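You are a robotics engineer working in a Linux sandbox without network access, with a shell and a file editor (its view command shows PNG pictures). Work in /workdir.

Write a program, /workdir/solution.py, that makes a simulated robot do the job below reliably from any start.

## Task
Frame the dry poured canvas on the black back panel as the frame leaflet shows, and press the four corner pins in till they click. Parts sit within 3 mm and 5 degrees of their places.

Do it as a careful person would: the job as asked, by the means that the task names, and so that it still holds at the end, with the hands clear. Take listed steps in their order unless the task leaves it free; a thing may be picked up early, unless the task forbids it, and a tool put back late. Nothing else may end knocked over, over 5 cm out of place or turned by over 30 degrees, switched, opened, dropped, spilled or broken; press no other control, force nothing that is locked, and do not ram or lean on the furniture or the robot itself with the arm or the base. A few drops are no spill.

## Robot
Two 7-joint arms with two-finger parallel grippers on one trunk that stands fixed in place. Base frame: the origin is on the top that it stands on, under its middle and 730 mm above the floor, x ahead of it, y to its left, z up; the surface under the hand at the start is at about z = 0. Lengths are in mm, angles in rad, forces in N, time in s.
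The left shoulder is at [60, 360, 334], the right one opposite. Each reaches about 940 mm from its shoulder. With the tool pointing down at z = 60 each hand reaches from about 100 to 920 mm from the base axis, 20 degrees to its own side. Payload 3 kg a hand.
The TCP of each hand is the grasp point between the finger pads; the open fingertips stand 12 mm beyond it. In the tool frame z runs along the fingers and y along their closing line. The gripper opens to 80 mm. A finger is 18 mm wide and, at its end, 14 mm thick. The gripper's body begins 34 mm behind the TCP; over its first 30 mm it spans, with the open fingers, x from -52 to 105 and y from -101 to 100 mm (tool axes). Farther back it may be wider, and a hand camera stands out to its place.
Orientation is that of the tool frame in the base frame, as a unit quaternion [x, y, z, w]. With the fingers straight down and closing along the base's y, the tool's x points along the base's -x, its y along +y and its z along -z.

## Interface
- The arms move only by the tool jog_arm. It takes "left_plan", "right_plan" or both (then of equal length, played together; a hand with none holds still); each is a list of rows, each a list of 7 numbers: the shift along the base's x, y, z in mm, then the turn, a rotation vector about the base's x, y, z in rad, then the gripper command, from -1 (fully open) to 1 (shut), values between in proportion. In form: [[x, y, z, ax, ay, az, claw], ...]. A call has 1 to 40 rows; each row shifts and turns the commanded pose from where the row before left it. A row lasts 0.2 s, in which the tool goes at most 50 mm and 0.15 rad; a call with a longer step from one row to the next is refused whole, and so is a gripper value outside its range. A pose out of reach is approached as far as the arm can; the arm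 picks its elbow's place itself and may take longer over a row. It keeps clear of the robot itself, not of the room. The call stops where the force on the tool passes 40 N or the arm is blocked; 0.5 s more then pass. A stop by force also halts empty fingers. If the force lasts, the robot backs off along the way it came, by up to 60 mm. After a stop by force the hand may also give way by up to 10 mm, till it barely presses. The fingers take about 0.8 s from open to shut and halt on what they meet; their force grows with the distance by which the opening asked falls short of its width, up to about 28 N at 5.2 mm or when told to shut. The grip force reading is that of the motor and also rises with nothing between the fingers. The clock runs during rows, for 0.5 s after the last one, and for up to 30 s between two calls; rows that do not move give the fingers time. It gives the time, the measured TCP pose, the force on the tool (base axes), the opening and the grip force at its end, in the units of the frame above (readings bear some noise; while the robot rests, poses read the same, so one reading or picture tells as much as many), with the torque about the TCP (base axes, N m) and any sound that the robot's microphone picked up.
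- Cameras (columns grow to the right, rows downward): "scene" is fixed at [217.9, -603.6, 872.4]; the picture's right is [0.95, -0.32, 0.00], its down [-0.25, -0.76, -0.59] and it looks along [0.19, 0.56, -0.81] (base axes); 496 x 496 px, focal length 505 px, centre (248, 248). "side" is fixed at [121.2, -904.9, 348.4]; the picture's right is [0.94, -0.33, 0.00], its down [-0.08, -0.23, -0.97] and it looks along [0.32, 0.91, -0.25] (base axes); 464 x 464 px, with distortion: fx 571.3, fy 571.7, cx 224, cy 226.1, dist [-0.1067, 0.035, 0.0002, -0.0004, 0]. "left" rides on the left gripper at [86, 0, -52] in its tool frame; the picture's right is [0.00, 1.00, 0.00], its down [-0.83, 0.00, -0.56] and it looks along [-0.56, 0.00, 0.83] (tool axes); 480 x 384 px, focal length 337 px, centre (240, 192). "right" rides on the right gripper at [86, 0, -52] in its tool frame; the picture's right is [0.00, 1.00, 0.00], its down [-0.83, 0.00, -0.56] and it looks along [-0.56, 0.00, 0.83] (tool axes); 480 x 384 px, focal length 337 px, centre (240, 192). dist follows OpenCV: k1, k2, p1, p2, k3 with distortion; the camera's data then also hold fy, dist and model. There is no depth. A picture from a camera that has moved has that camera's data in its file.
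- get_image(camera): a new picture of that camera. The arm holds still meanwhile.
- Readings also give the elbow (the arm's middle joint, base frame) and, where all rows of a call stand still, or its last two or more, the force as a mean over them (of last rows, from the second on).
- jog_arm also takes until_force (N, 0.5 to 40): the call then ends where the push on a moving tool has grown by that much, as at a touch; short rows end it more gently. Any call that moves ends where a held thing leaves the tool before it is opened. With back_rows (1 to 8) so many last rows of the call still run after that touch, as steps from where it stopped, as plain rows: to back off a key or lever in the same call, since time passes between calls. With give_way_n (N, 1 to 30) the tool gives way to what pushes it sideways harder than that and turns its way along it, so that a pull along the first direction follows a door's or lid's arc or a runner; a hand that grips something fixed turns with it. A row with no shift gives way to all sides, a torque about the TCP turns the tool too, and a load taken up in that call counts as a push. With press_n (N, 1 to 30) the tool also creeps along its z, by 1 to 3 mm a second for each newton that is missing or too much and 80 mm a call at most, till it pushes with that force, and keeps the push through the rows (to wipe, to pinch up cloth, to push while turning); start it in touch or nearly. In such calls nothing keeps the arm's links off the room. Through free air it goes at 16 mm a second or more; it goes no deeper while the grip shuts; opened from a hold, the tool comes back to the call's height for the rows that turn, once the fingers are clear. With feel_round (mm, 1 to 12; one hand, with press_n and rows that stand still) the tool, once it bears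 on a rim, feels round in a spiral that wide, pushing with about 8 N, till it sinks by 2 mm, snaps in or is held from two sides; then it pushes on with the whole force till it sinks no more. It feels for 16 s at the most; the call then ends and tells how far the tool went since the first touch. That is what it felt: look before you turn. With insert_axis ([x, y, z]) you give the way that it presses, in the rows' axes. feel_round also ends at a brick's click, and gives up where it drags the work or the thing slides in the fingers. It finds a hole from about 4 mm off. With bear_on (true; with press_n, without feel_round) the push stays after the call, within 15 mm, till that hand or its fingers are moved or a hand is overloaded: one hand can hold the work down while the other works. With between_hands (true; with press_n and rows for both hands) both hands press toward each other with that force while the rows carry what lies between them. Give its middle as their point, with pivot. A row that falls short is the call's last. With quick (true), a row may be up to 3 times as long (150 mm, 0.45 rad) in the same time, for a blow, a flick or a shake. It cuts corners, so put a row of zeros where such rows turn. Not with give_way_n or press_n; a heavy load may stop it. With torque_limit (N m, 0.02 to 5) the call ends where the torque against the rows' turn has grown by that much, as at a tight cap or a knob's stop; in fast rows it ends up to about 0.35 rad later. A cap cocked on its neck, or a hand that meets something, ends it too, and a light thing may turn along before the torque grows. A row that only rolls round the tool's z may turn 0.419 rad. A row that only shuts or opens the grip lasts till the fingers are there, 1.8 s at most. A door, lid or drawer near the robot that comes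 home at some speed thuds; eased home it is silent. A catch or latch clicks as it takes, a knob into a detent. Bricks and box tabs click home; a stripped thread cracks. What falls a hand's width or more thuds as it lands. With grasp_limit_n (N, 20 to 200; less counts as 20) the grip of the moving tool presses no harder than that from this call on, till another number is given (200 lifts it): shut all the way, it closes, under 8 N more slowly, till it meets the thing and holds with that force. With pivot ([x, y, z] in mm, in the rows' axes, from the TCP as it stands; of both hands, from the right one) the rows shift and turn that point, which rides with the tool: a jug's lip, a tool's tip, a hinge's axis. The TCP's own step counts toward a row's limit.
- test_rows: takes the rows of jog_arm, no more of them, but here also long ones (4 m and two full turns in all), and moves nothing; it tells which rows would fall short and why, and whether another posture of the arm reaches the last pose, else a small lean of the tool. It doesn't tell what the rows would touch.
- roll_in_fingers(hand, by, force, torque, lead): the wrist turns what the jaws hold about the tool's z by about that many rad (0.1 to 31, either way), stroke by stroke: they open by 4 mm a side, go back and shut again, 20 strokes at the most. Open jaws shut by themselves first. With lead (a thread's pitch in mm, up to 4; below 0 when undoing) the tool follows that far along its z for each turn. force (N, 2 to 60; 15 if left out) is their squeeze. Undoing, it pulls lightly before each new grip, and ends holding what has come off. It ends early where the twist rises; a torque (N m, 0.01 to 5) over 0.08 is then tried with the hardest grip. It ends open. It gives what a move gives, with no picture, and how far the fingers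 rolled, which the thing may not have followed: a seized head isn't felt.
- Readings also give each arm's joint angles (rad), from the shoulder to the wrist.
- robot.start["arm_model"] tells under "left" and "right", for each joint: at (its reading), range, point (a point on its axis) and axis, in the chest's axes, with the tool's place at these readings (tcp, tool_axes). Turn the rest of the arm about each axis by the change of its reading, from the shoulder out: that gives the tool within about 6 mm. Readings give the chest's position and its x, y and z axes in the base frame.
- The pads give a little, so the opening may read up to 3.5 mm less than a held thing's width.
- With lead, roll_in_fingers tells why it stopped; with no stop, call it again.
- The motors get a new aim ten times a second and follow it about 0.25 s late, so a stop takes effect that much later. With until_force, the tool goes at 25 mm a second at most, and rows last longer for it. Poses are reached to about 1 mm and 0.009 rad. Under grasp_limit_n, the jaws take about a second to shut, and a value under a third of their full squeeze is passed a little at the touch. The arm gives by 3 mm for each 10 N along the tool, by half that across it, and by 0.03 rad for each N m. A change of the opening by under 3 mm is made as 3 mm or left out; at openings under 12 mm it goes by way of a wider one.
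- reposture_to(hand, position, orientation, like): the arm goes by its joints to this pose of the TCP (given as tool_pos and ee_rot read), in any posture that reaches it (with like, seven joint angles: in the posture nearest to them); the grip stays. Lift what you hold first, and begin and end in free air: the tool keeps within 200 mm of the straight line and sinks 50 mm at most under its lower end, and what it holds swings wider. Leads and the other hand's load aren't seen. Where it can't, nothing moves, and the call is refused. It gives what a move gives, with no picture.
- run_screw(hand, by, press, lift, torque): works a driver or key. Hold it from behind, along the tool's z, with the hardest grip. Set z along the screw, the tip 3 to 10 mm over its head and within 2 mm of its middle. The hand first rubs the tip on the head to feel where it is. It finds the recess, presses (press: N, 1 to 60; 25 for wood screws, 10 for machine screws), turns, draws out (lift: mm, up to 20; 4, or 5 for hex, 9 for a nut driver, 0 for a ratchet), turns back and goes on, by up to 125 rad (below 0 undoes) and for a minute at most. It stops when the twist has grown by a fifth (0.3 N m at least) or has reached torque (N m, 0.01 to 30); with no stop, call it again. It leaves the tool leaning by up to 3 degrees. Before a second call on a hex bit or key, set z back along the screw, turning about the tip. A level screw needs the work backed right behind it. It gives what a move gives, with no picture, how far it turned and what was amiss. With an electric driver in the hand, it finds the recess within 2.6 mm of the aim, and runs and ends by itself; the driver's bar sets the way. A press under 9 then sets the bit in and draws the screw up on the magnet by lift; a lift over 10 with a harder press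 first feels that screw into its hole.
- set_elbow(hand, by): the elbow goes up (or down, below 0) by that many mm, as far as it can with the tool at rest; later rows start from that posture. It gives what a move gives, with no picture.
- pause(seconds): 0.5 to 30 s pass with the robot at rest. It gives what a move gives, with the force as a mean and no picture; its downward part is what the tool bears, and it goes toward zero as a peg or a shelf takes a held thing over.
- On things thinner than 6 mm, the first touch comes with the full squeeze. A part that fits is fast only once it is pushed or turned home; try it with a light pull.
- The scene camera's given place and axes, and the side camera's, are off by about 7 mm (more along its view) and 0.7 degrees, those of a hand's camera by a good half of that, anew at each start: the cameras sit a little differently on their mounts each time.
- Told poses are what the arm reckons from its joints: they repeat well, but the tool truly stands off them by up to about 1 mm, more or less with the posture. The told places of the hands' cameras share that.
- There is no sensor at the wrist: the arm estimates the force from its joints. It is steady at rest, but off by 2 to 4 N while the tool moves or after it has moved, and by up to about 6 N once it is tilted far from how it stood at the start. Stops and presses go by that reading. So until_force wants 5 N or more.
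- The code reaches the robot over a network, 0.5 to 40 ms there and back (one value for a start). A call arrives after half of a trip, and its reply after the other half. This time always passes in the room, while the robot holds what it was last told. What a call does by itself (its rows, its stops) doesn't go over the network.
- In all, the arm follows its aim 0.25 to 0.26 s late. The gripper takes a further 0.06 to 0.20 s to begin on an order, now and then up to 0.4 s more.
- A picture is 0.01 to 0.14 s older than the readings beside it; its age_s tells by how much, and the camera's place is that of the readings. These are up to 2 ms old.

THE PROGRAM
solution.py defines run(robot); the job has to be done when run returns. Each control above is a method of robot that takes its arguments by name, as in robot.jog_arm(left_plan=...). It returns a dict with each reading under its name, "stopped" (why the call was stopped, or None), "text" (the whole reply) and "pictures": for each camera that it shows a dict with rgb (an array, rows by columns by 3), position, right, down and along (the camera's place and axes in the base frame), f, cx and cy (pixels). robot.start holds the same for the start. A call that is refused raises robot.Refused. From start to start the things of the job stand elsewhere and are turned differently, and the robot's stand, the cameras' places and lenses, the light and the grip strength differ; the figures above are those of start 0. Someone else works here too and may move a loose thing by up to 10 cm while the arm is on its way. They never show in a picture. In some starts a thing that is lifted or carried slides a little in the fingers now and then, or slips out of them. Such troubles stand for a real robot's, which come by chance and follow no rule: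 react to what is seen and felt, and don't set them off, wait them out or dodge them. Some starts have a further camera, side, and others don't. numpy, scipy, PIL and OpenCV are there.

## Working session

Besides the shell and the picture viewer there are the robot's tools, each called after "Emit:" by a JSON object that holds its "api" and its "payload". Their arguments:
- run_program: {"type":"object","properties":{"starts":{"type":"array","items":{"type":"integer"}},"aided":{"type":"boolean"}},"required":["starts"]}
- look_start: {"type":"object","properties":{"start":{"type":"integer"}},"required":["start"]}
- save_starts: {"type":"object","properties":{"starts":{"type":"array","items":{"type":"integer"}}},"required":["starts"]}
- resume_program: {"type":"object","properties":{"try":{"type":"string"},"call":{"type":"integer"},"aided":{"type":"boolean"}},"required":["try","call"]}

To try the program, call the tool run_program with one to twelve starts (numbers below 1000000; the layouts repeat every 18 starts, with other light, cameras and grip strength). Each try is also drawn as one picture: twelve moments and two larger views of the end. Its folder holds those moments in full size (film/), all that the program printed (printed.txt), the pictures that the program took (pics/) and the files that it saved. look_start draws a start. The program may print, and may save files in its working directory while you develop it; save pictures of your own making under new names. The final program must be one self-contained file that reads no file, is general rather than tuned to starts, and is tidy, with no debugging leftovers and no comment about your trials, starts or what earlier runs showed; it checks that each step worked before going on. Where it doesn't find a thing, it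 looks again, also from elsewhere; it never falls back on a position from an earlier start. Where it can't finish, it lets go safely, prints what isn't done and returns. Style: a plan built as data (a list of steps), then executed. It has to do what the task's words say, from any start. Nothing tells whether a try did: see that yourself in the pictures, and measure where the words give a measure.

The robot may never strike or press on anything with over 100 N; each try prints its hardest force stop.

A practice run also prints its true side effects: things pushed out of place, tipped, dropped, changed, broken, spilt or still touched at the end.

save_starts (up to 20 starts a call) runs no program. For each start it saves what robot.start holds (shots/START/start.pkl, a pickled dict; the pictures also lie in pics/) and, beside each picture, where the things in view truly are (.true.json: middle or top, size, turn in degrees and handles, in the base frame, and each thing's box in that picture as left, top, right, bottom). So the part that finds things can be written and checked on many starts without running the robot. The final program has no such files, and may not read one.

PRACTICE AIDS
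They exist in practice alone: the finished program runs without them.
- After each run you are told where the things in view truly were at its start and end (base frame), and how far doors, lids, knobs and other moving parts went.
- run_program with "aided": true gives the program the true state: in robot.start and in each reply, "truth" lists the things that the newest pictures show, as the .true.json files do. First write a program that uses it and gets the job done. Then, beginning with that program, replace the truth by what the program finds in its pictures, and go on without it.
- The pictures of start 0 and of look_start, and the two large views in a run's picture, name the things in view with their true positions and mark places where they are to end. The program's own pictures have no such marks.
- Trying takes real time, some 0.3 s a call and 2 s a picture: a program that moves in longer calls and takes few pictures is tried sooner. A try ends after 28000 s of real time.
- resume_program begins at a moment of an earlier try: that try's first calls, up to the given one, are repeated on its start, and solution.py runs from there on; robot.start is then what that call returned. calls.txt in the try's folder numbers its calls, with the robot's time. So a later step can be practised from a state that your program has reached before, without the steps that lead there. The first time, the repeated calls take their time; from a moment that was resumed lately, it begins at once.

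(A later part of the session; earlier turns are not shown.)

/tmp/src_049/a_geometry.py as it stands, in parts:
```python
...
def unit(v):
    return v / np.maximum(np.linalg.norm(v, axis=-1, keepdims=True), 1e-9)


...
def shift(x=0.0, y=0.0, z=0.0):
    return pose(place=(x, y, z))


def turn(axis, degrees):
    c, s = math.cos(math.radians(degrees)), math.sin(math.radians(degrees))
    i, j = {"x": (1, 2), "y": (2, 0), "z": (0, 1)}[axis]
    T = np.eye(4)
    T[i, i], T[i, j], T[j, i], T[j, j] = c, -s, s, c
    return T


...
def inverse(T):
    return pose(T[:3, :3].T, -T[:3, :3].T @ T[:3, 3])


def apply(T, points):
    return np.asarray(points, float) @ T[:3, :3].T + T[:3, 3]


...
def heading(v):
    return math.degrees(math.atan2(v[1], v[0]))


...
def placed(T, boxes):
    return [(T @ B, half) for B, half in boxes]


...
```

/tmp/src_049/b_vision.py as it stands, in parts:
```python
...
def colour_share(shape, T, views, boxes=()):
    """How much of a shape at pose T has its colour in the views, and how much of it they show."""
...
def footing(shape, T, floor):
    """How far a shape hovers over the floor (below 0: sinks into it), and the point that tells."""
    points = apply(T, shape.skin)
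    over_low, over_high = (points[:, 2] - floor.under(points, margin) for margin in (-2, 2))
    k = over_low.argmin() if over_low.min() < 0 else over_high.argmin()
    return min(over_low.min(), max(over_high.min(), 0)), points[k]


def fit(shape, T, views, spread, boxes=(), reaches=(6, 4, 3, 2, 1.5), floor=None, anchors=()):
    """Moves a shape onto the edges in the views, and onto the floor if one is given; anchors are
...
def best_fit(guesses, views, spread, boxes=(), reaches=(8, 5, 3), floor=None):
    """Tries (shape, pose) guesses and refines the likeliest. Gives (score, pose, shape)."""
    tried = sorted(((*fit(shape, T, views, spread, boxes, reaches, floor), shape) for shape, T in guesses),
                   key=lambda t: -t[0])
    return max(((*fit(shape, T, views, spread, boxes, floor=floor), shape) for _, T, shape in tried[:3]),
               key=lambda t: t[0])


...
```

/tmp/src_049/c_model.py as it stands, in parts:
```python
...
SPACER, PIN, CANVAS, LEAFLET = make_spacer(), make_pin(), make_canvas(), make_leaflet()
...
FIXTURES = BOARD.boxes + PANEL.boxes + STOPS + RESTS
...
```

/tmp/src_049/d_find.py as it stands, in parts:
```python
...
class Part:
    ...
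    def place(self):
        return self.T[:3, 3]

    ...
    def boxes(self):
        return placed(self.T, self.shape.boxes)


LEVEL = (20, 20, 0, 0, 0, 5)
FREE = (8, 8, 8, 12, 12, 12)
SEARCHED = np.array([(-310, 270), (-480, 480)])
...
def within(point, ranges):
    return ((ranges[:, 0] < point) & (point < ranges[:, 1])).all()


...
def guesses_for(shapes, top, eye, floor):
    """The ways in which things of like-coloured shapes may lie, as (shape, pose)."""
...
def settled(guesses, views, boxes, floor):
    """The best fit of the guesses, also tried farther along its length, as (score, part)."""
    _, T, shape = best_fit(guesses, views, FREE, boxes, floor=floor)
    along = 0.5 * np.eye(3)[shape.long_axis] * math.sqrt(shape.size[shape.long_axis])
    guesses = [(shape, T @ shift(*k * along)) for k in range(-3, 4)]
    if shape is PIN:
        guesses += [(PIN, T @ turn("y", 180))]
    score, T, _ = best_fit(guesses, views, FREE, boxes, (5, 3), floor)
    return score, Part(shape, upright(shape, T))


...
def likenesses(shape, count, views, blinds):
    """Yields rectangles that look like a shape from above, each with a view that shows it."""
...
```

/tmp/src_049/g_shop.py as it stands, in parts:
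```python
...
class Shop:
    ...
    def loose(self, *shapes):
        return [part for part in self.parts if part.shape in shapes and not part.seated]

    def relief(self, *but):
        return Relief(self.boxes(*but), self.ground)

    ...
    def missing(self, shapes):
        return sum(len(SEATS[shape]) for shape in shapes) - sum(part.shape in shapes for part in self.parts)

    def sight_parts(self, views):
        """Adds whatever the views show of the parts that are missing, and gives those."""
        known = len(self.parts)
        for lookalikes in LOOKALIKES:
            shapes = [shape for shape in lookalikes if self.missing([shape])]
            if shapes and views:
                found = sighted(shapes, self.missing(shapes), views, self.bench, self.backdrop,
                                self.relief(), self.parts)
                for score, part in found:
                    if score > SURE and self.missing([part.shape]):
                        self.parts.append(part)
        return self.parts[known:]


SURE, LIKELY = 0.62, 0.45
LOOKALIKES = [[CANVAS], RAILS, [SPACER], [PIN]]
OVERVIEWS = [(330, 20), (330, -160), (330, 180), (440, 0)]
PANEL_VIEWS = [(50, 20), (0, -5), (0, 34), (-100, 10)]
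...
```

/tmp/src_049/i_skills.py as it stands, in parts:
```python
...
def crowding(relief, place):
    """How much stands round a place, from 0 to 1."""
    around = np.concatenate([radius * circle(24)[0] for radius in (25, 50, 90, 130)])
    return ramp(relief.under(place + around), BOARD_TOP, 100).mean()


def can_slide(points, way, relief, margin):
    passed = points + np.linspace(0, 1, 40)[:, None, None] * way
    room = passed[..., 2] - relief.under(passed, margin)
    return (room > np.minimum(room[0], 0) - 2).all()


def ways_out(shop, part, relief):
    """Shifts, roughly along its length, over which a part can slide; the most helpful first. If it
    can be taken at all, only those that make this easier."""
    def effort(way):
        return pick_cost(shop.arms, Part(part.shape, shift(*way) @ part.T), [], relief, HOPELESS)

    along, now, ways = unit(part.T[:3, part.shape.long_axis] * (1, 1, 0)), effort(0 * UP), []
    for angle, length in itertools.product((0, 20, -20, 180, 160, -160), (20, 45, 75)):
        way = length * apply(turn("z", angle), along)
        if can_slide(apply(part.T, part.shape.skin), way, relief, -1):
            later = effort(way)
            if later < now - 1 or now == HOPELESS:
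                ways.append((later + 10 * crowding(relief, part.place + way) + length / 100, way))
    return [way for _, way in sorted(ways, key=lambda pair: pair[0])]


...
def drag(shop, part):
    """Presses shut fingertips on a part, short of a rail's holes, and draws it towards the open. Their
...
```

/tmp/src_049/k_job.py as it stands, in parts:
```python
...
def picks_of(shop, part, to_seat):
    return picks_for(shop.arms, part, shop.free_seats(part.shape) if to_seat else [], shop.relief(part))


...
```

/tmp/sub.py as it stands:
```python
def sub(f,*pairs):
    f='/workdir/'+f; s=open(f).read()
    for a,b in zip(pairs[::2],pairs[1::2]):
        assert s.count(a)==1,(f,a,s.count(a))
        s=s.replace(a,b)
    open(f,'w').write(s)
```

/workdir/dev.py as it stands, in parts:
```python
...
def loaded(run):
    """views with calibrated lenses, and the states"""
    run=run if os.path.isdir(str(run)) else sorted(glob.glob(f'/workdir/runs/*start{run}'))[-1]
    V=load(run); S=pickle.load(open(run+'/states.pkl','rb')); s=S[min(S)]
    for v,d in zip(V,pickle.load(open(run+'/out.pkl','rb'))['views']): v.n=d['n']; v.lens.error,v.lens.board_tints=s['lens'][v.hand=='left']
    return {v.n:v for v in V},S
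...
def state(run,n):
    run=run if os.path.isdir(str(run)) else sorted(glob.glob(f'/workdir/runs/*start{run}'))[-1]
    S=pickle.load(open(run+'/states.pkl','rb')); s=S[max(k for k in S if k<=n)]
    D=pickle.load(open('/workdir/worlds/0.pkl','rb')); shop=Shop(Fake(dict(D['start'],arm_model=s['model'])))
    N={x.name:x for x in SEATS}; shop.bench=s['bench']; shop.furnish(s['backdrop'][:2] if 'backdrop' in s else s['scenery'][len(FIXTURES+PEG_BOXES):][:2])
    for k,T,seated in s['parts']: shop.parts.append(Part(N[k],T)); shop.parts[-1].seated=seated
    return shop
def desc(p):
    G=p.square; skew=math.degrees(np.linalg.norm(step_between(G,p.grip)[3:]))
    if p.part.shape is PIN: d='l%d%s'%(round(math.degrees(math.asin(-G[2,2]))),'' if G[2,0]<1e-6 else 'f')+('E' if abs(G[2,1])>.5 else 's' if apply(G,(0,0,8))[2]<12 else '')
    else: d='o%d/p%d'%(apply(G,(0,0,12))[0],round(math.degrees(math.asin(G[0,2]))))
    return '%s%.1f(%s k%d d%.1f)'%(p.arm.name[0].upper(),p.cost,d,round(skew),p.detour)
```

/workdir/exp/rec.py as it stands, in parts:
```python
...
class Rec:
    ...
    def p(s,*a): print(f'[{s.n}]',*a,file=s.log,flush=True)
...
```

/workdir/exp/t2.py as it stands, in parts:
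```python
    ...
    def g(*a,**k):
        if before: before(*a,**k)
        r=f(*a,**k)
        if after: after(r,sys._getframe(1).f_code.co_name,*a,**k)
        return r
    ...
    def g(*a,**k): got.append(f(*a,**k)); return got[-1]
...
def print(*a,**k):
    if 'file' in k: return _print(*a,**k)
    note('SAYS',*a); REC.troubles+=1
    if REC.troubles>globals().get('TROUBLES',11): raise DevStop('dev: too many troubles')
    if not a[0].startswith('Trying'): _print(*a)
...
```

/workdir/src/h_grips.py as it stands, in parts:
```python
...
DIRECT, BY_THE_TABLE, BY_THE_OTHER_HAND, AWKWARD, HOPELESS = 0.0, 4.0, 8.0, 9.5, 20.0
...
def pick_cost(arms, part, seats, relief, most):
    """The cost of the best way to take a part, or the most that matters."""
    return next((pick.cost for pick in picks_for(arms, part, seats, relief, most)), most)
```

```bash
cd /workdir && cat > /tmp/t/lost1.py <<'E'
from dev import *
for run,ns,c in ((443,(239,330,411),(351,-196,22)),(449,(246,263,404),(254,-275,49))):
    V,S=loaded(run); keys=sorted(V); shop=state(run,ns[0])
    shop.parts=[p for p in shop.parts if not (p.shape is SPACER and not p.seated)]
    floor=shop.relief(); boxes=shop.backdrop+placed(shop.bench,FIXTURES)+shop.boxes()
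    for n in ns:
        views=[V[k] for k in [k for k in keys if k<=n][-2:]]
        yaws=(0,) if run==443 else (49,229)
        G=[(SPACER,shift(*c)@turn('z',y+dy)@turn('y',p)@turn('x',r)) for y in yaws for dy in (-5,0,5) for p in ((0,) if run==443 else (-20,20)) for r in range(-90,91,30)]
        s,T,_=best_fit(G,views,FREE,boxes)
        s2,T2=fit(SPACER,T,views,FREE,boxes,floor=floor)
        print(run,n,'free %.2f'%s,T[:3,3],np.round(T[2,:3],2)*100,'footing %.1f'%footing(SPACER,T,floor)[0],'floor %.2f'%s2,T2[:3,3],'share',np.round(colour_share(SPACER,T,views,boxes),2)*100)
        blinds=shop.backdrop+[b for p in shop.parts if p.shape is SPACER for b in p.boxes]
        for top,view in likenesses(SPACER,1,views,blinds):
            if math.dist(top[:2,3],c[:2])<70:
                gs=list(guesses_for([SPACER],top,view.eye,floor)); print('   top',top[:3,3],round(heading(top[:3,0])),len(gs),[ (g[1][:3,3].round().tolist(),np.round(g[1][2,:3],1).tolist()) for g in gs][:6])
E
time ./py /tmp/t/lost1.py
```

```text
443 239 free 0.74 [ 350.6 -196.8   23.8] [-0. 99. 11.] footing -45.8 floor 0.14 [ 354.9 -193.7   65.8] share [ 89. 100.]
   top [ 349.6 -191.1   32. ] 3 10 [([348.0, -191.0, 28.0], [0.0, 0.0, 1.0]), ([332.0, -192.0, 22.0], [0.0, 1.0, 0.0]), ([350.0, -191.0, 22.0], [0.0, 1.0, 0.0]), ([368.0, -190.0, 22.0], [0.0, 1.0, 0.0]), ([332.0, -192.0, 22.0], [0.0, -1.0, 0.0]), ([350.0, -191.0, 22.0], [0.0, -1.0, 0.0])]
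   top [ 395.6 -189.1   32. ] 7 19 [([399.0, -187.0, 28.0], [0.0, 0.0, 1.0]), ([378.0, -191.0, 22.0], [0.0, 1.0, 0.0]), ([396.0, -189.0, 22.0], [0.0, 1.0, 0.0]), ([413.0, -187.0, 22.0], [0.0, 1.0, 0.0]), ([382.0, -190.0, 28.0], [-0.1, 1.0, 0.0]), ([400.0, -188.0, 26.0], [-0.1, 1.0, 0.0])]
   top [ 351.5 -190.5   32. ] 3 13 [([350.0, -190.0, 28.0], [0.0, 0.0, 1.0]), ([334.0, -192.0, 22.0], [0.0, 1.0, 0.0]), ([351.0, -191.0, 22.0], [0.0, 1.0, 0.0]), ([369.0, -189.0, 22.0], [0.0, 1.0, 0.0]), ([323.0, -191.0, 42.0], [0.3, 0.9, 0.2]), ([340.0, -190.0, 47.0], [0.3, 0.9, 0.2])]
   top [ 349.7 -191.7   32. ] 3 20 [([354.0, -190.0, 28.0], [0.0, 0.0, 1.0]), ([371.0, -183.0, 57.0], [0.0, -0.2, 1.0]), ([332.0, -193.0, 22.0], [0.0, 1.0, 0.0]), ([350.0, -192.0, 22.0], [0.0, 1.0, 0.0]), ([368.0, -191.0, 22.0], [0.0, 1.0, 0.0]), ([354.0, -183.0, 61.0], [0.0, 1.0, -0.2])]
443 330 free 0.76 [ 350.5 -195.8   23.2] [ -0. 100.  -0.] footing -47.4 floor 0.31 [ 353.6 -191.4   46.1] share [ 95. 100.]
   top [ 349.2 -194.5   32. ] 3 16 [([350.0, -193.0, 28.0], [0.0, 0.0, 1.0]), ([331.0, -196.0, 22.0], [0.0, 1.0, 0.0]), ([349.0, -194.0, 22.0], [0.0, 1.0, 0.0]), ([367.0, -193.0, 22.0], [0.0, 1.0, 0.0]), ([329.0, -191.0, 42.0], [0.3, 0.9, 0.2]), ([346.0, -189.0, 48.0], [0.3, 0.9, 0.2])]
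   top [ 365.  -192.3   32. ] 7 17 [([365.0, -191.0, 28.0], [0.0, 0.0, 1.0]), ([363.0, -188.0, 41.0], [0.2, 0.2, 1.0]), ([347.0, -194.0, 22.0], [0.0, 1.0, 0.0]), ([365.0, -192.0, 22.0], [0.0, 1.0, 0.0]), ([383.0, -190.0, 22.0], [0.0, 1.0, 0.0]), ([349.0, -189.0, 49.0], [0.0, 1.0, 0.2])]
   top [ 353.3 -194.7   32. ] 7 39 [([360.0, -190.0, 28.0], [0.0, 0.0, 1.0]), ([362.0, -189.0, 29.0], [0.0, 0.2, 1.0]), ([393.0, -173.0, 58.0], [-0.3, -0.2, 0.9]), ([404.0, -169.0, 65.0], [-0.5, -0.2, 0.9]), ([402.0, -170.0, 61.0], [-0.5, -0.2, 0.8]), ([401.0, -171.0, 60.0], [-0.5, 0.2, 0.8])]
443 411 free 0.76 [ 350.6 -196.2   22.9] [  0. 100.   2.] footing -47.5 floor 0.15 [ 359.5 -193.    66. ] share [ 97. 100.]
   top [ 349.8 -192.6   32. ] 3 10 [([357.0, -191.0, 28.0], [0.0, 0.0, 1.0]), ([332.0, -194.0, 22.0], [0.0, 1.0, 0.0]), ([350.0, -193.0, 22.0], [0.0, 1.0, 0.0]), ([368.0, -192.0, 22.0], [0.0, 1.0, 0.0]), ([357.0, -189.0, 49.0], [0.0, 1.0, 0.2]), ([375.0, -188.0, 49.0], [0.0, 1.0, 0.2])]
   top [ 397.8 -188.6   32. ] 7 13 [([403.0, -187.0, 28.0], [0.0, 0.0, 1.0]), ([380.0, -191.0, 22.0], [0.0, 1.0, 0.0]), ([398.0, -189.0, 22.0], [0.0, 1.0, 0.0]), ([416.0, -187.0, 22.0], [0.0, 1.0, 0.0]), ([380.0, -191.0, 22.0], [0.0, -1.0, 0.0]), ([398.0, -189.0, 22.0], [0.0, -1.0, 0.0])]
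   top [ 351.6 -193.8   32. ] 3 10 [([350.0, -193.0, 28.0], [0.0, 0.0, 1.0]), ([334.0, -195.0, 22.0], [0.0, 1.0, 0.0]), ([352.0, -194.0, 22.0], [0.0, 1.0, 0.0]), ([370.0, -193.0, 22.0], [0.0, 1.0, 0.0]), ([334.0, -195.0, 22.0], [0.0, -1.0, 0.0]), ([352.0, -194.0, 22.0], [0.0, -1.0, 0.0])]
   top [ 348.  -193.5   32. ] 3 10 [([356.0, -192.0, 28.0], [0.0, 0.0, 1.0]), ([330.0, -195.0, 22.0], [0.0, 1.0, 0.0]), ([348.0, -193.0, 22.0], [0.0, 1.0, 0.0]), ([366.0, -192.0, 22.0], [0.0, 1.0, 0.0]), ([356.0, -189.0, 49.0], [0.0, 1.0, 0.2]), ([374.0, -188.0, 49.0], [0.0, 1.0, 0.2])]
   top [ 397.6 -189.8   32. ] 7 17 [([395.0, -189.0, 28.0], [0.0, 0.0, 1.0]), ([395.0, -186.0, 43.0], [-0.3, 0.2, 0.9]), ([380.0, -192.0, 22.0], [0.0, 1.0, 0.0]), ([398.0, -190.0, 22.0], [0.0, 1.0, 0.0]), ([415.0, -188.0, 22.0], [0.0, 1.0, 0.0]), ([380.0, -192.0, 22.0], [0.0, -1.0, 0.0])]
   top [ 352.  -203.5   32. ] 176 12 [([367.0, -197.0, 43.0], [-0.2, -0.2, 1.0]), ([370.0, -195.0, 49.0], [-0.3, -0.2, 0.9]), ([373.0, -194.0, 54.0], [-0.4, -0.2, 0.9]), ([411.0, -194.0, 66.0], [0.0, 1.0, -0.2]), ([394.0, -192.0, 66.0], [0.0, 1.0, -0.2]), ([376.0, -191.0, 66.0], [0.0, 1.0, -0.2])]
   top [ 353.6 -203.8   32. ] 14 20 [([356.0, -194.0, 62.0], [-0.5, 0.2, 0.8]), ([358.0, -193.0, 67.0], [-0.6, 0.2, 0.8]), ([341.0, -197.0, 69.0], [-0.5, 0.9, 0.0]), ([357.0, -195.0, 60.0], [-0.5, 0.9, 0.0]), ([372.0, -193.0, 51.0], [-0.5, 0.9, 0.0]), ([341.0, -198.0, 63.0], [-0.5, 0.9, 0.0])]
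   top [ 394.  -189.5   32. ] 10 15 [([400.0, -188.0, 28.0], [0.0, 0.0, 1.0]), ([407.0, -187.0, 33.0], [-0.1, 0.2, 1.0]), ([417.0, -184.0, 39.0], [-0.3, 0.2, 0.9]), ([376.0, -193.0, 22.0], [0.0, 1.0, 0.0]), ([394.0, -189.0, 22.0], [0.0, 1.0, 0.0]), ([412.0, -186.0, 22.0], [0.0, 1.0, 0.0])]
449 246 free 0.82 [ 253.8 -274.2   49. ] [30. 77. 57.] footing 0.0 floor 0.82 [ 253.8 -274.2   49. ] share [100. 100.]
   top [ 253.3 -268.6   32. ] 47 13 [([248.0, -272.0, 50.0], [0.3, 0.0, 1.0]), ([237.0, -285.0, 39.0], [0.3, 0.9, -0.2]), ([249.0, -272.0, 44.0], [0.3, 0.9, -0.2]), ([261.0, -259.0, 49.0], [0.3, 0.9, -0.2]), ([237.0, -285.0, 40.0], [0.3, 0.9, -0.2]), ([248.0, -272.0, 45.0], [0.3, 0.9, -0.2])]
   top [ 263.3 -272.6   32. ] 51 14 [([257.0, -276.0, 50.0], [0.3, 0.0, 1.0]), ([259.0, -274.0, 49.0], [0.2, -0.2, 1.0]), ([248.0, -289.0, 39.0], [0.3, 0.9, -0.2]), ([258.0, -275.0, 44.0], [0.3, 0.9, -0.2]), ([269.0, -262.0, 49.0], [0.3, 0.9, -0.2]), ([247.0, -290.0, 39.0], [0.3, 0.9, -0.2])]
449 263 free 0.89 [ 253.5 -274.6   48.9] [30. 77. 56.] footing 0.0 floor 0.89 [ 253.4 -274.6   48.8] share [100. 100.]
   top [ 229.2 -306.4   32. ] 54 17 [([234.0, -305.0, 28.0], [0.0, 0.0, 1.0]), ([247.0, -304.0, 55.0], [0.4, -0.2, 0.9]), ([219.0, -321.0, 22.0], [0.0, 1.0, 0.0]), ([229.0, -306.0, 22.0], [0.0, 1.0, 0.0]), ([240.0, -292.0, 22.0], [0.0, 1.0, 0.0]), ([219.0, -321.0, 22.0], [0.0, -1.0, 0.0])]
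   top [ 237.2 -295.    32. ] 61 58 [([246.0, -288.0, 28.0], [0.0, 0.0, 1.0]), ([256.0, -278.0, 36.0], [-0.1, -0.2, 1.0]), ([266.0, -276.0, 50.0], [0.3, 0.0, 1.0]), ([268.0, -274.0, 52.0], [0.3, 0.2, 0.9]), ([273.0, -271.0, 57.0], [0.4, 0.2, 0.9]), ([282.0, -266.0, 67.0], [0.5, 0.2, 0.8])]
   top [ 225.2 -285.    32. ] 41 17 [([234.0, -278.0, 28.0], [0.0, 0.0, 1.0]), ([255.0, -263.0, 43.0], [-0.2, -0.2, 1.0]), ([254.0, -265.0, 50.0], [0.3, 0.0, 1.0]), ([260.0, -259.0, 46.0], [-0.3, -0.2, 0.9]), ([256.0, -264.0, 52.0], [0.3, 0.2, 0.9]), ([212.0, -297.0, 22.0], [0.0, 1.0, 0.0])]
   top [ 263.3 -255.8   32. ] 61 31 [([276.0, -261.0, 53.0], [0.4, 0.0, 0.9]), ([277.0, -261.0, 55.0], [0.4, 0.2, 0.9]), ([282.0, -258.0, 62.0], [0.2, 0.2, 1.0]), ([281.0, -259.0, 62.0], [0.3, 0.2, 0.9]), ([286.0, -256.0, 69.0], [0.1, 0.2, 1.0]), ([287.0, -255.0, 70.0], [0.1, 0.2, 1.0])]
449 404 free 0.91 [ 254.4 -274.5   47.4] [31. 74. 60.] footing -2.1 floor 0.88 [ 254.1 -274.7   48.3] share [100. 100.]
   top [ 259.6 -277.5   32. ] 34 10 [([257.0, -275.0, 28.0], [0.0, 0.0, 1.0]), ([245.0, -287.0, 22.0], [0.0, 1.0, 0.0]), ([260.0, -277.0, 22.0], [0.0, 1.0, 0.0]), ([275.0, -267.0, 22.0], [0.0, 1.0, 0.0]), ([233.0, -287.0, 40.0], [0.3, 0.9, -0.2]), ([246.0, -275.0, 45.0], [0.3, 0.9, -0.2])]
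   top [ 263.6 -287.5   32. ] 27 15 [([244.0, -280.0, 55.0], [0.4, 0.2, 0.9]), ([242.0, -279.0, 58.0], [0.4, -0.2, 0.9]), ([250.0, -281.0, 46.0], [0.2, 0.2, 1.0]), ([232.0, -293.0, 44.0], [0.4, 0.9, 0.0]), ([245.0, -282.0, 51.0], [0.4, 0.9, 0.0]), ([258.0, -272.0, 59.0], [0.4, 0.9, 0.0])]
   top [ 259.9 -279.3   32. ] 34 10 [([252.0, -277.0, 28.0], [0.0, 0.0, 1.0]), ([245.0, -289.0, 22.0], [0.0, 1.0, 0.0]), ([260.0, -279.0, 22.0], [0.0, 1.0, 0.0]), ([275.0, -269.0, 22.0], [0.0, 1.0, 0.0]), ([225.0, -289.0, 39.0], [0.2, -1.0, 0.2]), ([238.0, -277.0, 42.0], [0.2, -1.0, 0.2])]
real	0m33.501s
user	0m19.766s
sys	0m13.800s
```

```bash
cd /workdir && cat > /tmp/t/e1.py <<'E'
import sys; sys.path.insert(0,'/tmp')
from sub import sub
sub('src/d_find.py','''    """The best fit of the guesses, also tried farther along its length, as (score, part)."""
    _, T, shape = best_fit(guesses, views, FREE, boxes, floor=floor)
''','''    """The best fit of the guesses, also tried farther along its length, as (score, part). A bar that
    fits only fairly is tried rolled over as well."""
    score, T, shape = best_fit(guesses, views, FREE, boxes, floor=floor)
    if shape not in (PIN, CANVAS) and 0.25 < score < SURE:
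        guesses = [(shape, T @ turn("x", roll)) for roll in range(0, 360, 30)]
        _, T, _ = best_fit(guesses, views, FREE, boxes, floor=floor)
''','''LEVEL = (20, 20, 0, 0, 0, 5)
''','''SURE, LIKELY = 0.62, 0.45
LEVEL = (20, 20, 0, 0, 0, 5)
''')
sub('src/g_shop.py','''SURE, LIKELY = 0.62, 0.45
''','','''        """Adds whatever the views show of the parts that are missing, and gives those."""
        known = len(self.parts)
        for lookalikes in LOOKALIKES:
            shapes = [shape for shape in lookalikes if self.missing([shape])]
            if shapes and views:
                found = sighted(shapes, self.missing(shapes), views, self.bench, self.backdrop,
                                self.relief(), self.parts)
''','''        """Adds whatever the views show of the parts that are missing, and gives those. They may lie on
        other parts, or partly under the canvas while that is on its rests."""
        known = len(self.parts)
        for lookalikes, under in itertools.product(LOOKALIKES, (False, True)):
            shapes = [shape for shape in lookalikes if self.missing([shape])]
            overhead = self.loose(CANVAS) if under else []
            if shapes and views and (overhead or not under):
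                found = sighted(shapes, self.missing(shapes), views, self.bench, self.backdrop,
                                self.relief(*overhead), self.parts)
''')
E
python3 /tmp/t/e1.py && cat > /tmp/t/lost2.py <<'E'
from dev import *
_s=sighted
def sighted(*a):
    r=_s(*a); print('    ',[(p.shape.name,round(s,2),p.place.round().tolist(),p.T[2,:3].round(1).tolist()) for s,p in r]); return r
import dev; dev.sighted=sighted
for run,ns,shape in ((443,(239,330,411),SPACER),(449,(246,263,404),SPACER)):
    V,S=loaded(run); keys=sorted(V)
    for n in ns:
        shop=state(run,n); shop.parts=[p for p in shop.parts if not (p.shape is shape and not p.seated)]
        views=[V[k] for k in [k for k in keys if k<=n][-2:]]
        t=time.time(); r=shop.sight_parts(views); print(run,n,[(p.shape.name,p.place) for p in r],'%.1fs'%(time.time()-t))
E
./py /tmp/t/lost2.py; G='SAYS|DRAG|sighted|inspect|END' W=170 ./ev.sh 433 560 900 | head -50;  G='SAYS|DRAG|sighted|inspect|END|STATE' W=170 ./ev.sh 439 100 420 | head -40
```

```text
     [('spacer', 0.43, [358.0, -192.0, 54.0], [-0.2, 0.0, -1.0])]
     [('spacer', 0.77, [351.0, -196.0, 23.0], [-0.0, 1.0, 0.0])]
443 239 [('spacer', array([ 350.6, -196.2,   23. ]))] 15.1s
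     [('spacer', 0.39, [353.0, -191.0, 48.0], [-0.2, 0.9, 0.3])]
     [('spacer', 0.78, [350.0, -196.0, 23.0], [-0.0, 1.0, -0.0])]
443 330 [('spacer', array([ 350.2, -196.1,   22.5]))] 20.6s
     [('spacer', 0.55, [354.0, -194.0, 51.0], [-0.4, 0.9, 0.1])]
     [('spacer', 0.76, [351.0, -196.0, 23.0], [0.0, 1.0, 0.0])]
443 411 [('spacer', array([ 350.6, -196.2,   22.7]))] 14.7s
     [('spacer', 0.82, [254.0, -274.0, 49.0], [0.3, 0.8, 0.6])]
449 246 [('spacer', array([ 253.8, -274.2,   49. ]))] 7.8s
     [('spacer', 0.52, [248.0, -292.0, 51.0], [0.3, -0.4, -0.9])]
     [('spacer', 0.49, [229.0, -301.0, 35.0], [0.1, 0.8, 0.6])]
449 263 [] 29.8s
     [('spacer', 0.56, [262.0, -261.0, 56.0], [0.2, -0.8, -0.6])]
     [('spacer', 0.88, [253.0, -274.0, 48.0], [0.3, 0.8, 0.6])]
449 404 [('spacer', array([ 253.2, -274. ,   48. ]))] 10.5s
[560] sighted lower rail 0.33 [ -62.7 -404. 20.3] up 0.99
[572] sighted lower rail 0.65 [-10.2 207.7 48.9] up 0.69
[585] inspect lower rail 0.12 [-1.7 -0.8 2.8 9.8 -0.2 0.1] te[ 79.1 -53.1 -22.4] tilt 0 at [-11.8 209.1 51.4] misfit 317.0
[585] sighted lower rail 0.39 [ 1.8 318.1 42. ] up 0.81
[620] sighted lower rail 0.58 [ -59.8 -401.9 26.8] up 0.98
[629] inspect pin 0.89 [ 0.1 0.2 0. 0. 0.7 -0. ] te[ 1.4 -0.4 1.1] tilt 83 at [-173.9 -373.1 4.9] misfit 301.3
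[629] DRAG sweep [-173.9 -373.1 4.9]
[633] DRAG stroke right way [ -1. 181.] ends [[343.0, -454.0, 48.0], [149.0, -454.0, 0.0]]
[643] inspect lower rail 0.90 [-0.4 1.1 -0.5 0.3 0.2 -0. ] te[0.5 0.8 0.8] tilt 0 at [ 66.6 155. 28.2] misfit 247.6
[648] SAYS Trying again: the lower rail has been moved.
[678] sighted lower rail 0.90 [ 67. 156.2 28.5] up 1.00
[687] inspect lower rail 0.90 [ 0.2 0.1 0. -0. 0.1 0. ] te[ 0.2 -0.3 0.5] tilt 0 at [ 66.9 156.1 28.5] misfit 248.9
[712] sighted lower rail 0.42 [ 71.5 196.3 52.5] up -0.23
[721] sighted lower rail 0.38 [ 80.2 179.5 56.6] up -0.26
[729] sighted lower rail 0.43 [ 18.3 220.3 72.4] up 0.97
[750] sighted lower rail 0.44 [ 55.7 124.3 49.4] up 0.72
[781] sighted lower rail 0.51 [ -43.6 -368.5 61.4] up 0.81
[789] sighted lower rail 0.50 [ -61.3 -401.6 32.1] up 0.97
[799] sighted lower rail 0.75 [ -59.2 -401.7 26.8] up 0.98
[807] inspect lower rail 0.62 [-2.1 0.2 0.4 0.5 0.7 -0.5] te[ 1.7 -1.1 -4.2] tilt 14 at [ -61.3 -401.7 27.2] misfit 504.8
[816] inspect pin 0.85 [ 0.1 -0.5 0. 0.2 -1.1 -0. ] te[ 1.2 -0.8 1.2] tilt 83 at [-173.7 -372.7 4.8] misfit 301.0
[816] DRAG sweep [-173.7 -372.7 4.8]
[816] DRAG swept False
[816] DRAG no shove
[816] DRAG pin [-173.7 -372.7 4.8] [array([18., -9.]), array([-13., 15.]), array([-18., 9.])]
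[816] SAYS Trying again: there is no way to take the pin.
[842] inspect pin 0.87 [-0.1 0.3 -0.1 -0.2 0.1 0. ] te[ 1.3 -0.4 1.1] tilt 83 at [-173.8 -373.1 4.9] misfit 301.2
[842] DRAG sweep [-173.8 -373.1 4.9]
[842] DRAG swept False
[842] DRAG no shove
[842] DRAG pin [-173.8 -373.1 4.9] [array([18., -9.]), array([-13., 15.]), array([-18., 9.])]
[842] SAYS Trying again: there is no way to take the pin.
[870] inspect pin 0.86 [-0.1 -0.2 0.2 0.3 -0.1 -0. ] te[ 1.3 -0.7 1. ] tilt 83 at [-173.8 -372.8 5. ] misfit 301.1
[870] DRAG sweep [-173.8 -372.8 5. ]
[870] DRAG swept False
[870] DRAG no shove
[870] DRAG pin [-173.8 -372.8 5. ] [array([18., -9.]), array([-13., 15.]), array([-18., 9.])]
[870] SAYS Trying again: there is no way to take the pin.
[895] inspect pin 0.85 [ 0.1 0.1 -0.1 0. -0. -0. ] te[ 1.2 -0.5 1. ] tilt 83 at [-173.8 -373. 5. ] misfit 301.2
[895] DRAG sweep [-173.8 -373. 5. ]
[895] DRAG swept False
[895] DRAG no shove
[895] DRAG pin [-173.8 -373. 5. ] [array([18., -9.]), array([-13., 15.]), array([-18., 9.])]
[895] SAYS Trying again: there is no way to take the pin.
[127] sighted spacer 0.88 [ -59.5 -279. 24.7] up 1.00
[134] inspect spacer 0.89 [-0.1 0.1 -0.2 0.2 -0. -0. ] te[-0.3 -0.1 0.5] tilt 0 at [ -59.6 -279.1 24.5] misfit 280.0
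[134] STATE spacer cpu 58 real 257
[146] inspect spacer 0.86 [-0.1 0.3 0. 0.2 -0.2 -0.1] te[-0. 0. 0.5] tilt 0 at [ -60. -279.2 24.5] misfit 280.1
[163] DRAG devdrop spacer [-40.6 0. 71.4]
[165] SAYS Trying again: dev drop.
[193] sighted spacer 0.82 [-70.7 13.9 31.3] up 0.01
[201] inspect spacer 0.87 [-0.2 0.1 -0.5 -0.4 -0.1 0. ] te[ 0.5 1.2 -0.3] tilt 90 at [-70.3 13.7 31.3] misfit 62.7
[201] STATE spacer cpu 76 real 328
[213] inspect spacer 0.87 [ 0.2 0.3 -0.6 0. -0.1 -0. ] te[-0.2 1.1 0. ] tilt 90 at [-69.6 13.8 31. ] misfit 62.1
[244] DRAG devdrop spacer [110.4 -0.6 213.2]
[246] SAYS Trying again: dev drop.
[270] sighted spacer 0.84 [175.4 -11. 12.6] up 1.00
[278] inspect spacer 0.83 [-0.1 0.1 -0.3 0.7 -0.1 -0. ] te[-0.2 0.8 0.7] tilt 0 at [175.3 -11.1 12.3] misfit 137.6
[278] STATE spacer cpu 103 real 475
[292] inspect spacer 0.87 [-0.2 -0.3 0.1 -0.3 0.1 -0.1] te[-0.2 0.5 0.4] tilt 0 at [-114.8 -279.6 24.6] misfit 289.6
[300] reposture_to take/pass_to/pass_to/swing REFUSED it found no way there; nothing moved [ 238. -195. 121.] [ 1.3 0.5 -0. 1.9 -0.1 1. -0.2]
[303] reposture_to take/pass_to/pass_to/swing REFUSED it found no way there; nothing moved [ 188. -195. 71.] [ 1.4 0.6 -0. 1.9 -0.1 0.9 -0.1]
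[326] STATE spacer cpu 111 real 537
[334] inspect spacer 0.86 [-0.3 0.2 0.1 0.6 0.3 0.1] te[0.3 0.1 0.4] tilt 0 at [-40.2 -0.3 33.6] misfit 0.7
[334] STATE spacer cpu 113 real 548
[343] inspect spacer 0.84 [-0. -0. 0.1 -0.1 0.1 0.1] te[-0.2 0.8 0.7] tilt 0 at [175.4 -11.1 12.3] misfit 137.6
[343] DRAG spacer [175.4 -11.1 12.3] [array([-15., 42.]), array([-7., 19.]), array([ 0., 20.])]
[348] DRAG slide 0 drag spacer [175.4 -11.1 12.3] [-15. 42.] right [184.1 -11.1 24.2] z [ 0.3 0. -1. ] y [0. 1. 0.]
[372] STATE spacer cpu 126 real 621
[384] inspect spacer 0.78 [-1.8 -0.6 0.2 1.9 -0. 0.1] te[1.2 1.1 0.5] tilt 0 at [159. 28.6 12.5] misfit 124.6
[384] DRAG spacer [159. 28.6 12.5] [array([ -0., -20.]), array([ 0., 20.]), array([ 7., -19.])]
[386] DRAG slide 0 drag spacer [159. 28.6 12.5] [ -0. -20.] left [159. -8.4 22.1] z [ 0. -0. -1.] y [0.3 1. 0. ]
[414] STATE spacer cpu 141 real 681
```

```bash
cd /workdir && cat > /tmp/t/e2.py <<'E'
import sys; sys.path.insert(0,'/tmp')
from sub import sub
sub('src/i_skills.py','''    can be taken at all, only those that make this easier."""
''','''    can be taken at all, only those that make this easier. Where no short way helps, long ones are
    gone piece by piece."""
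''','''    for angle, length in itertools.product((0, 20, -20, 180, 160, -160), (20, 45, 75)):
        way = length * apply(turn("z", angle), along)
        if can_slide(apply(part.T, part.shape.skin), way, relief, -1):
            later = effort(way)
            if later < now - 1 or now == HOPELESS:
                ways.append((later + 10 * crowding(relief, part.place + way) + length / 100, way))
    return [way for _, way in sorted(ways, key=lambda pair: pair[0])]
''','''    for lengths in ((20, 45, 75), (130, 190, 250, 320)):
        for angle, length in itertools.product((0, 5, -5, 20, -20, 180, 175, -175, 160, -160), lengths):
            way = length * apply(turn("z", angle), along)
            in_range = within(apply(inverse(shop.bench), part.place + way)[:2], SEARCHED)
            if in_range and can_slide(apply(part.T, part.shape.skin), way, relief, -1):
                later = effort(way)
                if later < now - 1 or now == HOPELESS:
                    cost = later + 10 * crowding(relief, part.place + way) + length / 100
                    ways.append((cost, way * min(1, 110 / length)))
        if now < HOPELESS or any(cost < HOPELESS for cost, _ in ways):
            break
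    return [way for _, way in sorted(ways, key=lambda pair: pair[0])]
''')
E
python3 /tmp/t/e2.py && cat > /tmp/t/drag1.py <<'E'
from dev import *
import dev
class Stop(Exception): pass
def plan(shop,part,tag):
    shop.within_reach=lambda arm,T: True
    for a in shop.arms: a.reaches=lambda T: True
    for it in range(5):
        t=time.time(); pick=next(picks_of(shop,part,True),None)
        print(tag,apply(inverse(shop.bench),part.place),'pick',pick and desc(pick))
        if pick and pick.cost-pick.detour<5: break
        got=[]
        dev.slide=lambda shop,part,way,arm,T,o=0:got.append((way,arm.name,T))
        r=drag(shop,part); print('   drag',r,got and (got[0][0],got[0][1],got[0][2][:3,2]),'%.0fs'%(time.time()-t))
        if not r: break
        part.T=shift(*got[0][0])@part.T
for n in (334,372):
    shop=state(439,n); part=shop.loose(SPACER)[0]; plan(shop,part,f'439/{n}')
for run,n in ((443,239),(449,246)):
    V,S=loaded(run); keys=sorted(V); shop=state(run,n); shop.parts=[p for p in shop.parts if not (p.shape is SPACER and not p.seated)]
    (part,)=shop.sight_parts([V[k] for k in [k for k in keys if k<=n][-2:]]); plan(shop,part,f'{run}')
E
time ./py /tmp/t/drag1.py
```

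```text
439/334 [175.3 -11.1  12.3] pick None
   drag True (array([  0.2, 110. ,   0. ]), 'right', array([ 0.3,  0. , -1. ])) 3s
439/334 [175.6  98.9  12.3] pick None
   drag True (array([ 0.2, 75. ,  0. ]), 'right', array([ 0.3,  0. , -1. ])) 3s
439/334 [175.8 173.9  12.3] pick L2.4(o58/p-15 k0 d0.0)
439/372 [158.4  30.4  12.3] pick None
   drag True (array([ -1.8, -19.9,   0. ]), 'left', array([ 0., -0., -1.])) 2s
439/372 [156.6  10.5  12.3] pick None
   drag True (array([ -1.8, -19.9,   0. ]), 'right', array([ 0.,  0., -1.])) 2s
439/372 [154.8  -9.4  12.3] pick None
   drag True (array([ 0., 20.,  0.]), 'right', array([ 0.,  0., -1.])) 2s
439/372 [154.9  10.6  12.3] pick None
   drag True (array([ -0., -20.,   0.]), 'right', array([ 0.,  0., -1.])) 2s
439/372 [154.8  -9.4  12.3] pick None
   drag True (array([ 0., 20.,  0.]), 'right', array([ 0.,  0., -1.])) 2s
443 [  47.4 -193.9   23. ] pick None
   drag True (array([18.3,  8.1,  0. ]), 'left', array([-0., -0., -1.])) 3s
443 [  65.6 -185.8   23. ] pick R16.9(o62/p0 k20 d8.0)
   drag True (array([44.4,  7.1,  0. ]), 'left', array([-0., -0., -1.])) 3s
443 [ 110.1 -178.7   23. ] pick R14.2(o37/p0 k0 d12.0)
449 [ -49.2 -222.7   49. ] pick L10.9(o33/p-10 k10 d8.0)
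real	1m5.905s
user	0m52.053s
sys	0m14.007s
```

```bash
cd /workdir && cat > /tmp/t/drag2.py <<'E'
from dev import *
shop=state(439,372); part=shop.loose(SPACER)[0]; relief=shop.relief(part)
shop.within_reach=lambda arm,T: True
for a in shop.arms: a.reaches=lambda T: True
along=unit(part.T[:3,0]*(1,1,0)); print(along*100, apply(inverse(shop.bench),part.place))
for angle in (0,5,-5,20,-20,180,175,-175,160,-160):
    row=[]
    for length in (20,45,75,130,190,250,320):
        way=length*apply(turn('z',angle),along)
        ok=can_slide(apply(part.T,part.shape.skin),way,relief,-1)
        row.append('%.1f'%pick_cost(shop.arms,Part(SPACER,shift(*way)@part.T),[],relief,HOPELESS) if ok else '-')
    print(angle,apply(turn('z',angle),along)[:2]*100,row)
print([w.round() for w in ways_out(shop,part,relief)])
E
./py /tmp/t/drag2.py
```

```text
[  0.1 100.   -0. ] [158.4  30.4  12.3]
0 [  0.1 100. ] ['20.0', '-', '-', '-', '-', '-', '-']
5 [-8.6 99.6] ['20.0', '-', '-', '-', '-', '-', '-']
-5 [ 8.8 99.6] ['20.0', '-', '-', '-', '-', '-', '-']
20 [-34.1  94. ] ['-', '-', '-', '-', '-', '-', '-']
-20 [34.3 93.9] ['20.0', '-', '-', '-', '-', '-', '-']
180 [  -0.1 -100. ] ['20.0', '20.0', '-', '-', '-', '-', '-']
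175 [ -8.8 -99.6] ['20.0', '20.0', '-', '-', '-', '-', '-']
-175 [  8.6 -99.6] ['20.0', '20.0', '-', '-', '-', '-', '-']
160 [-34.3 -93.9] ['-', '-', '-', '-', '-', '-', '-']
-160 [ 34.1 -94. ] ['20.0', '20.0', '-', '-', '-', '-', '-']
[array([ -2., -20.,   0.]), array([-2., 20.,  0.]), array([ -0., -20.,   0.]), array([  2., -20.,   0.]), array([ 0., 20.,  0.]), array([ -4., -45.,   0.]), array([ 2., 20.,  0.]), array([  7., -19.,   0.]), array([ 7., 19.,  0.]), array([ -0., -45.,   0.]), array([  4., -45.,   0.]), array([ 15., -42.,   0.])]
```

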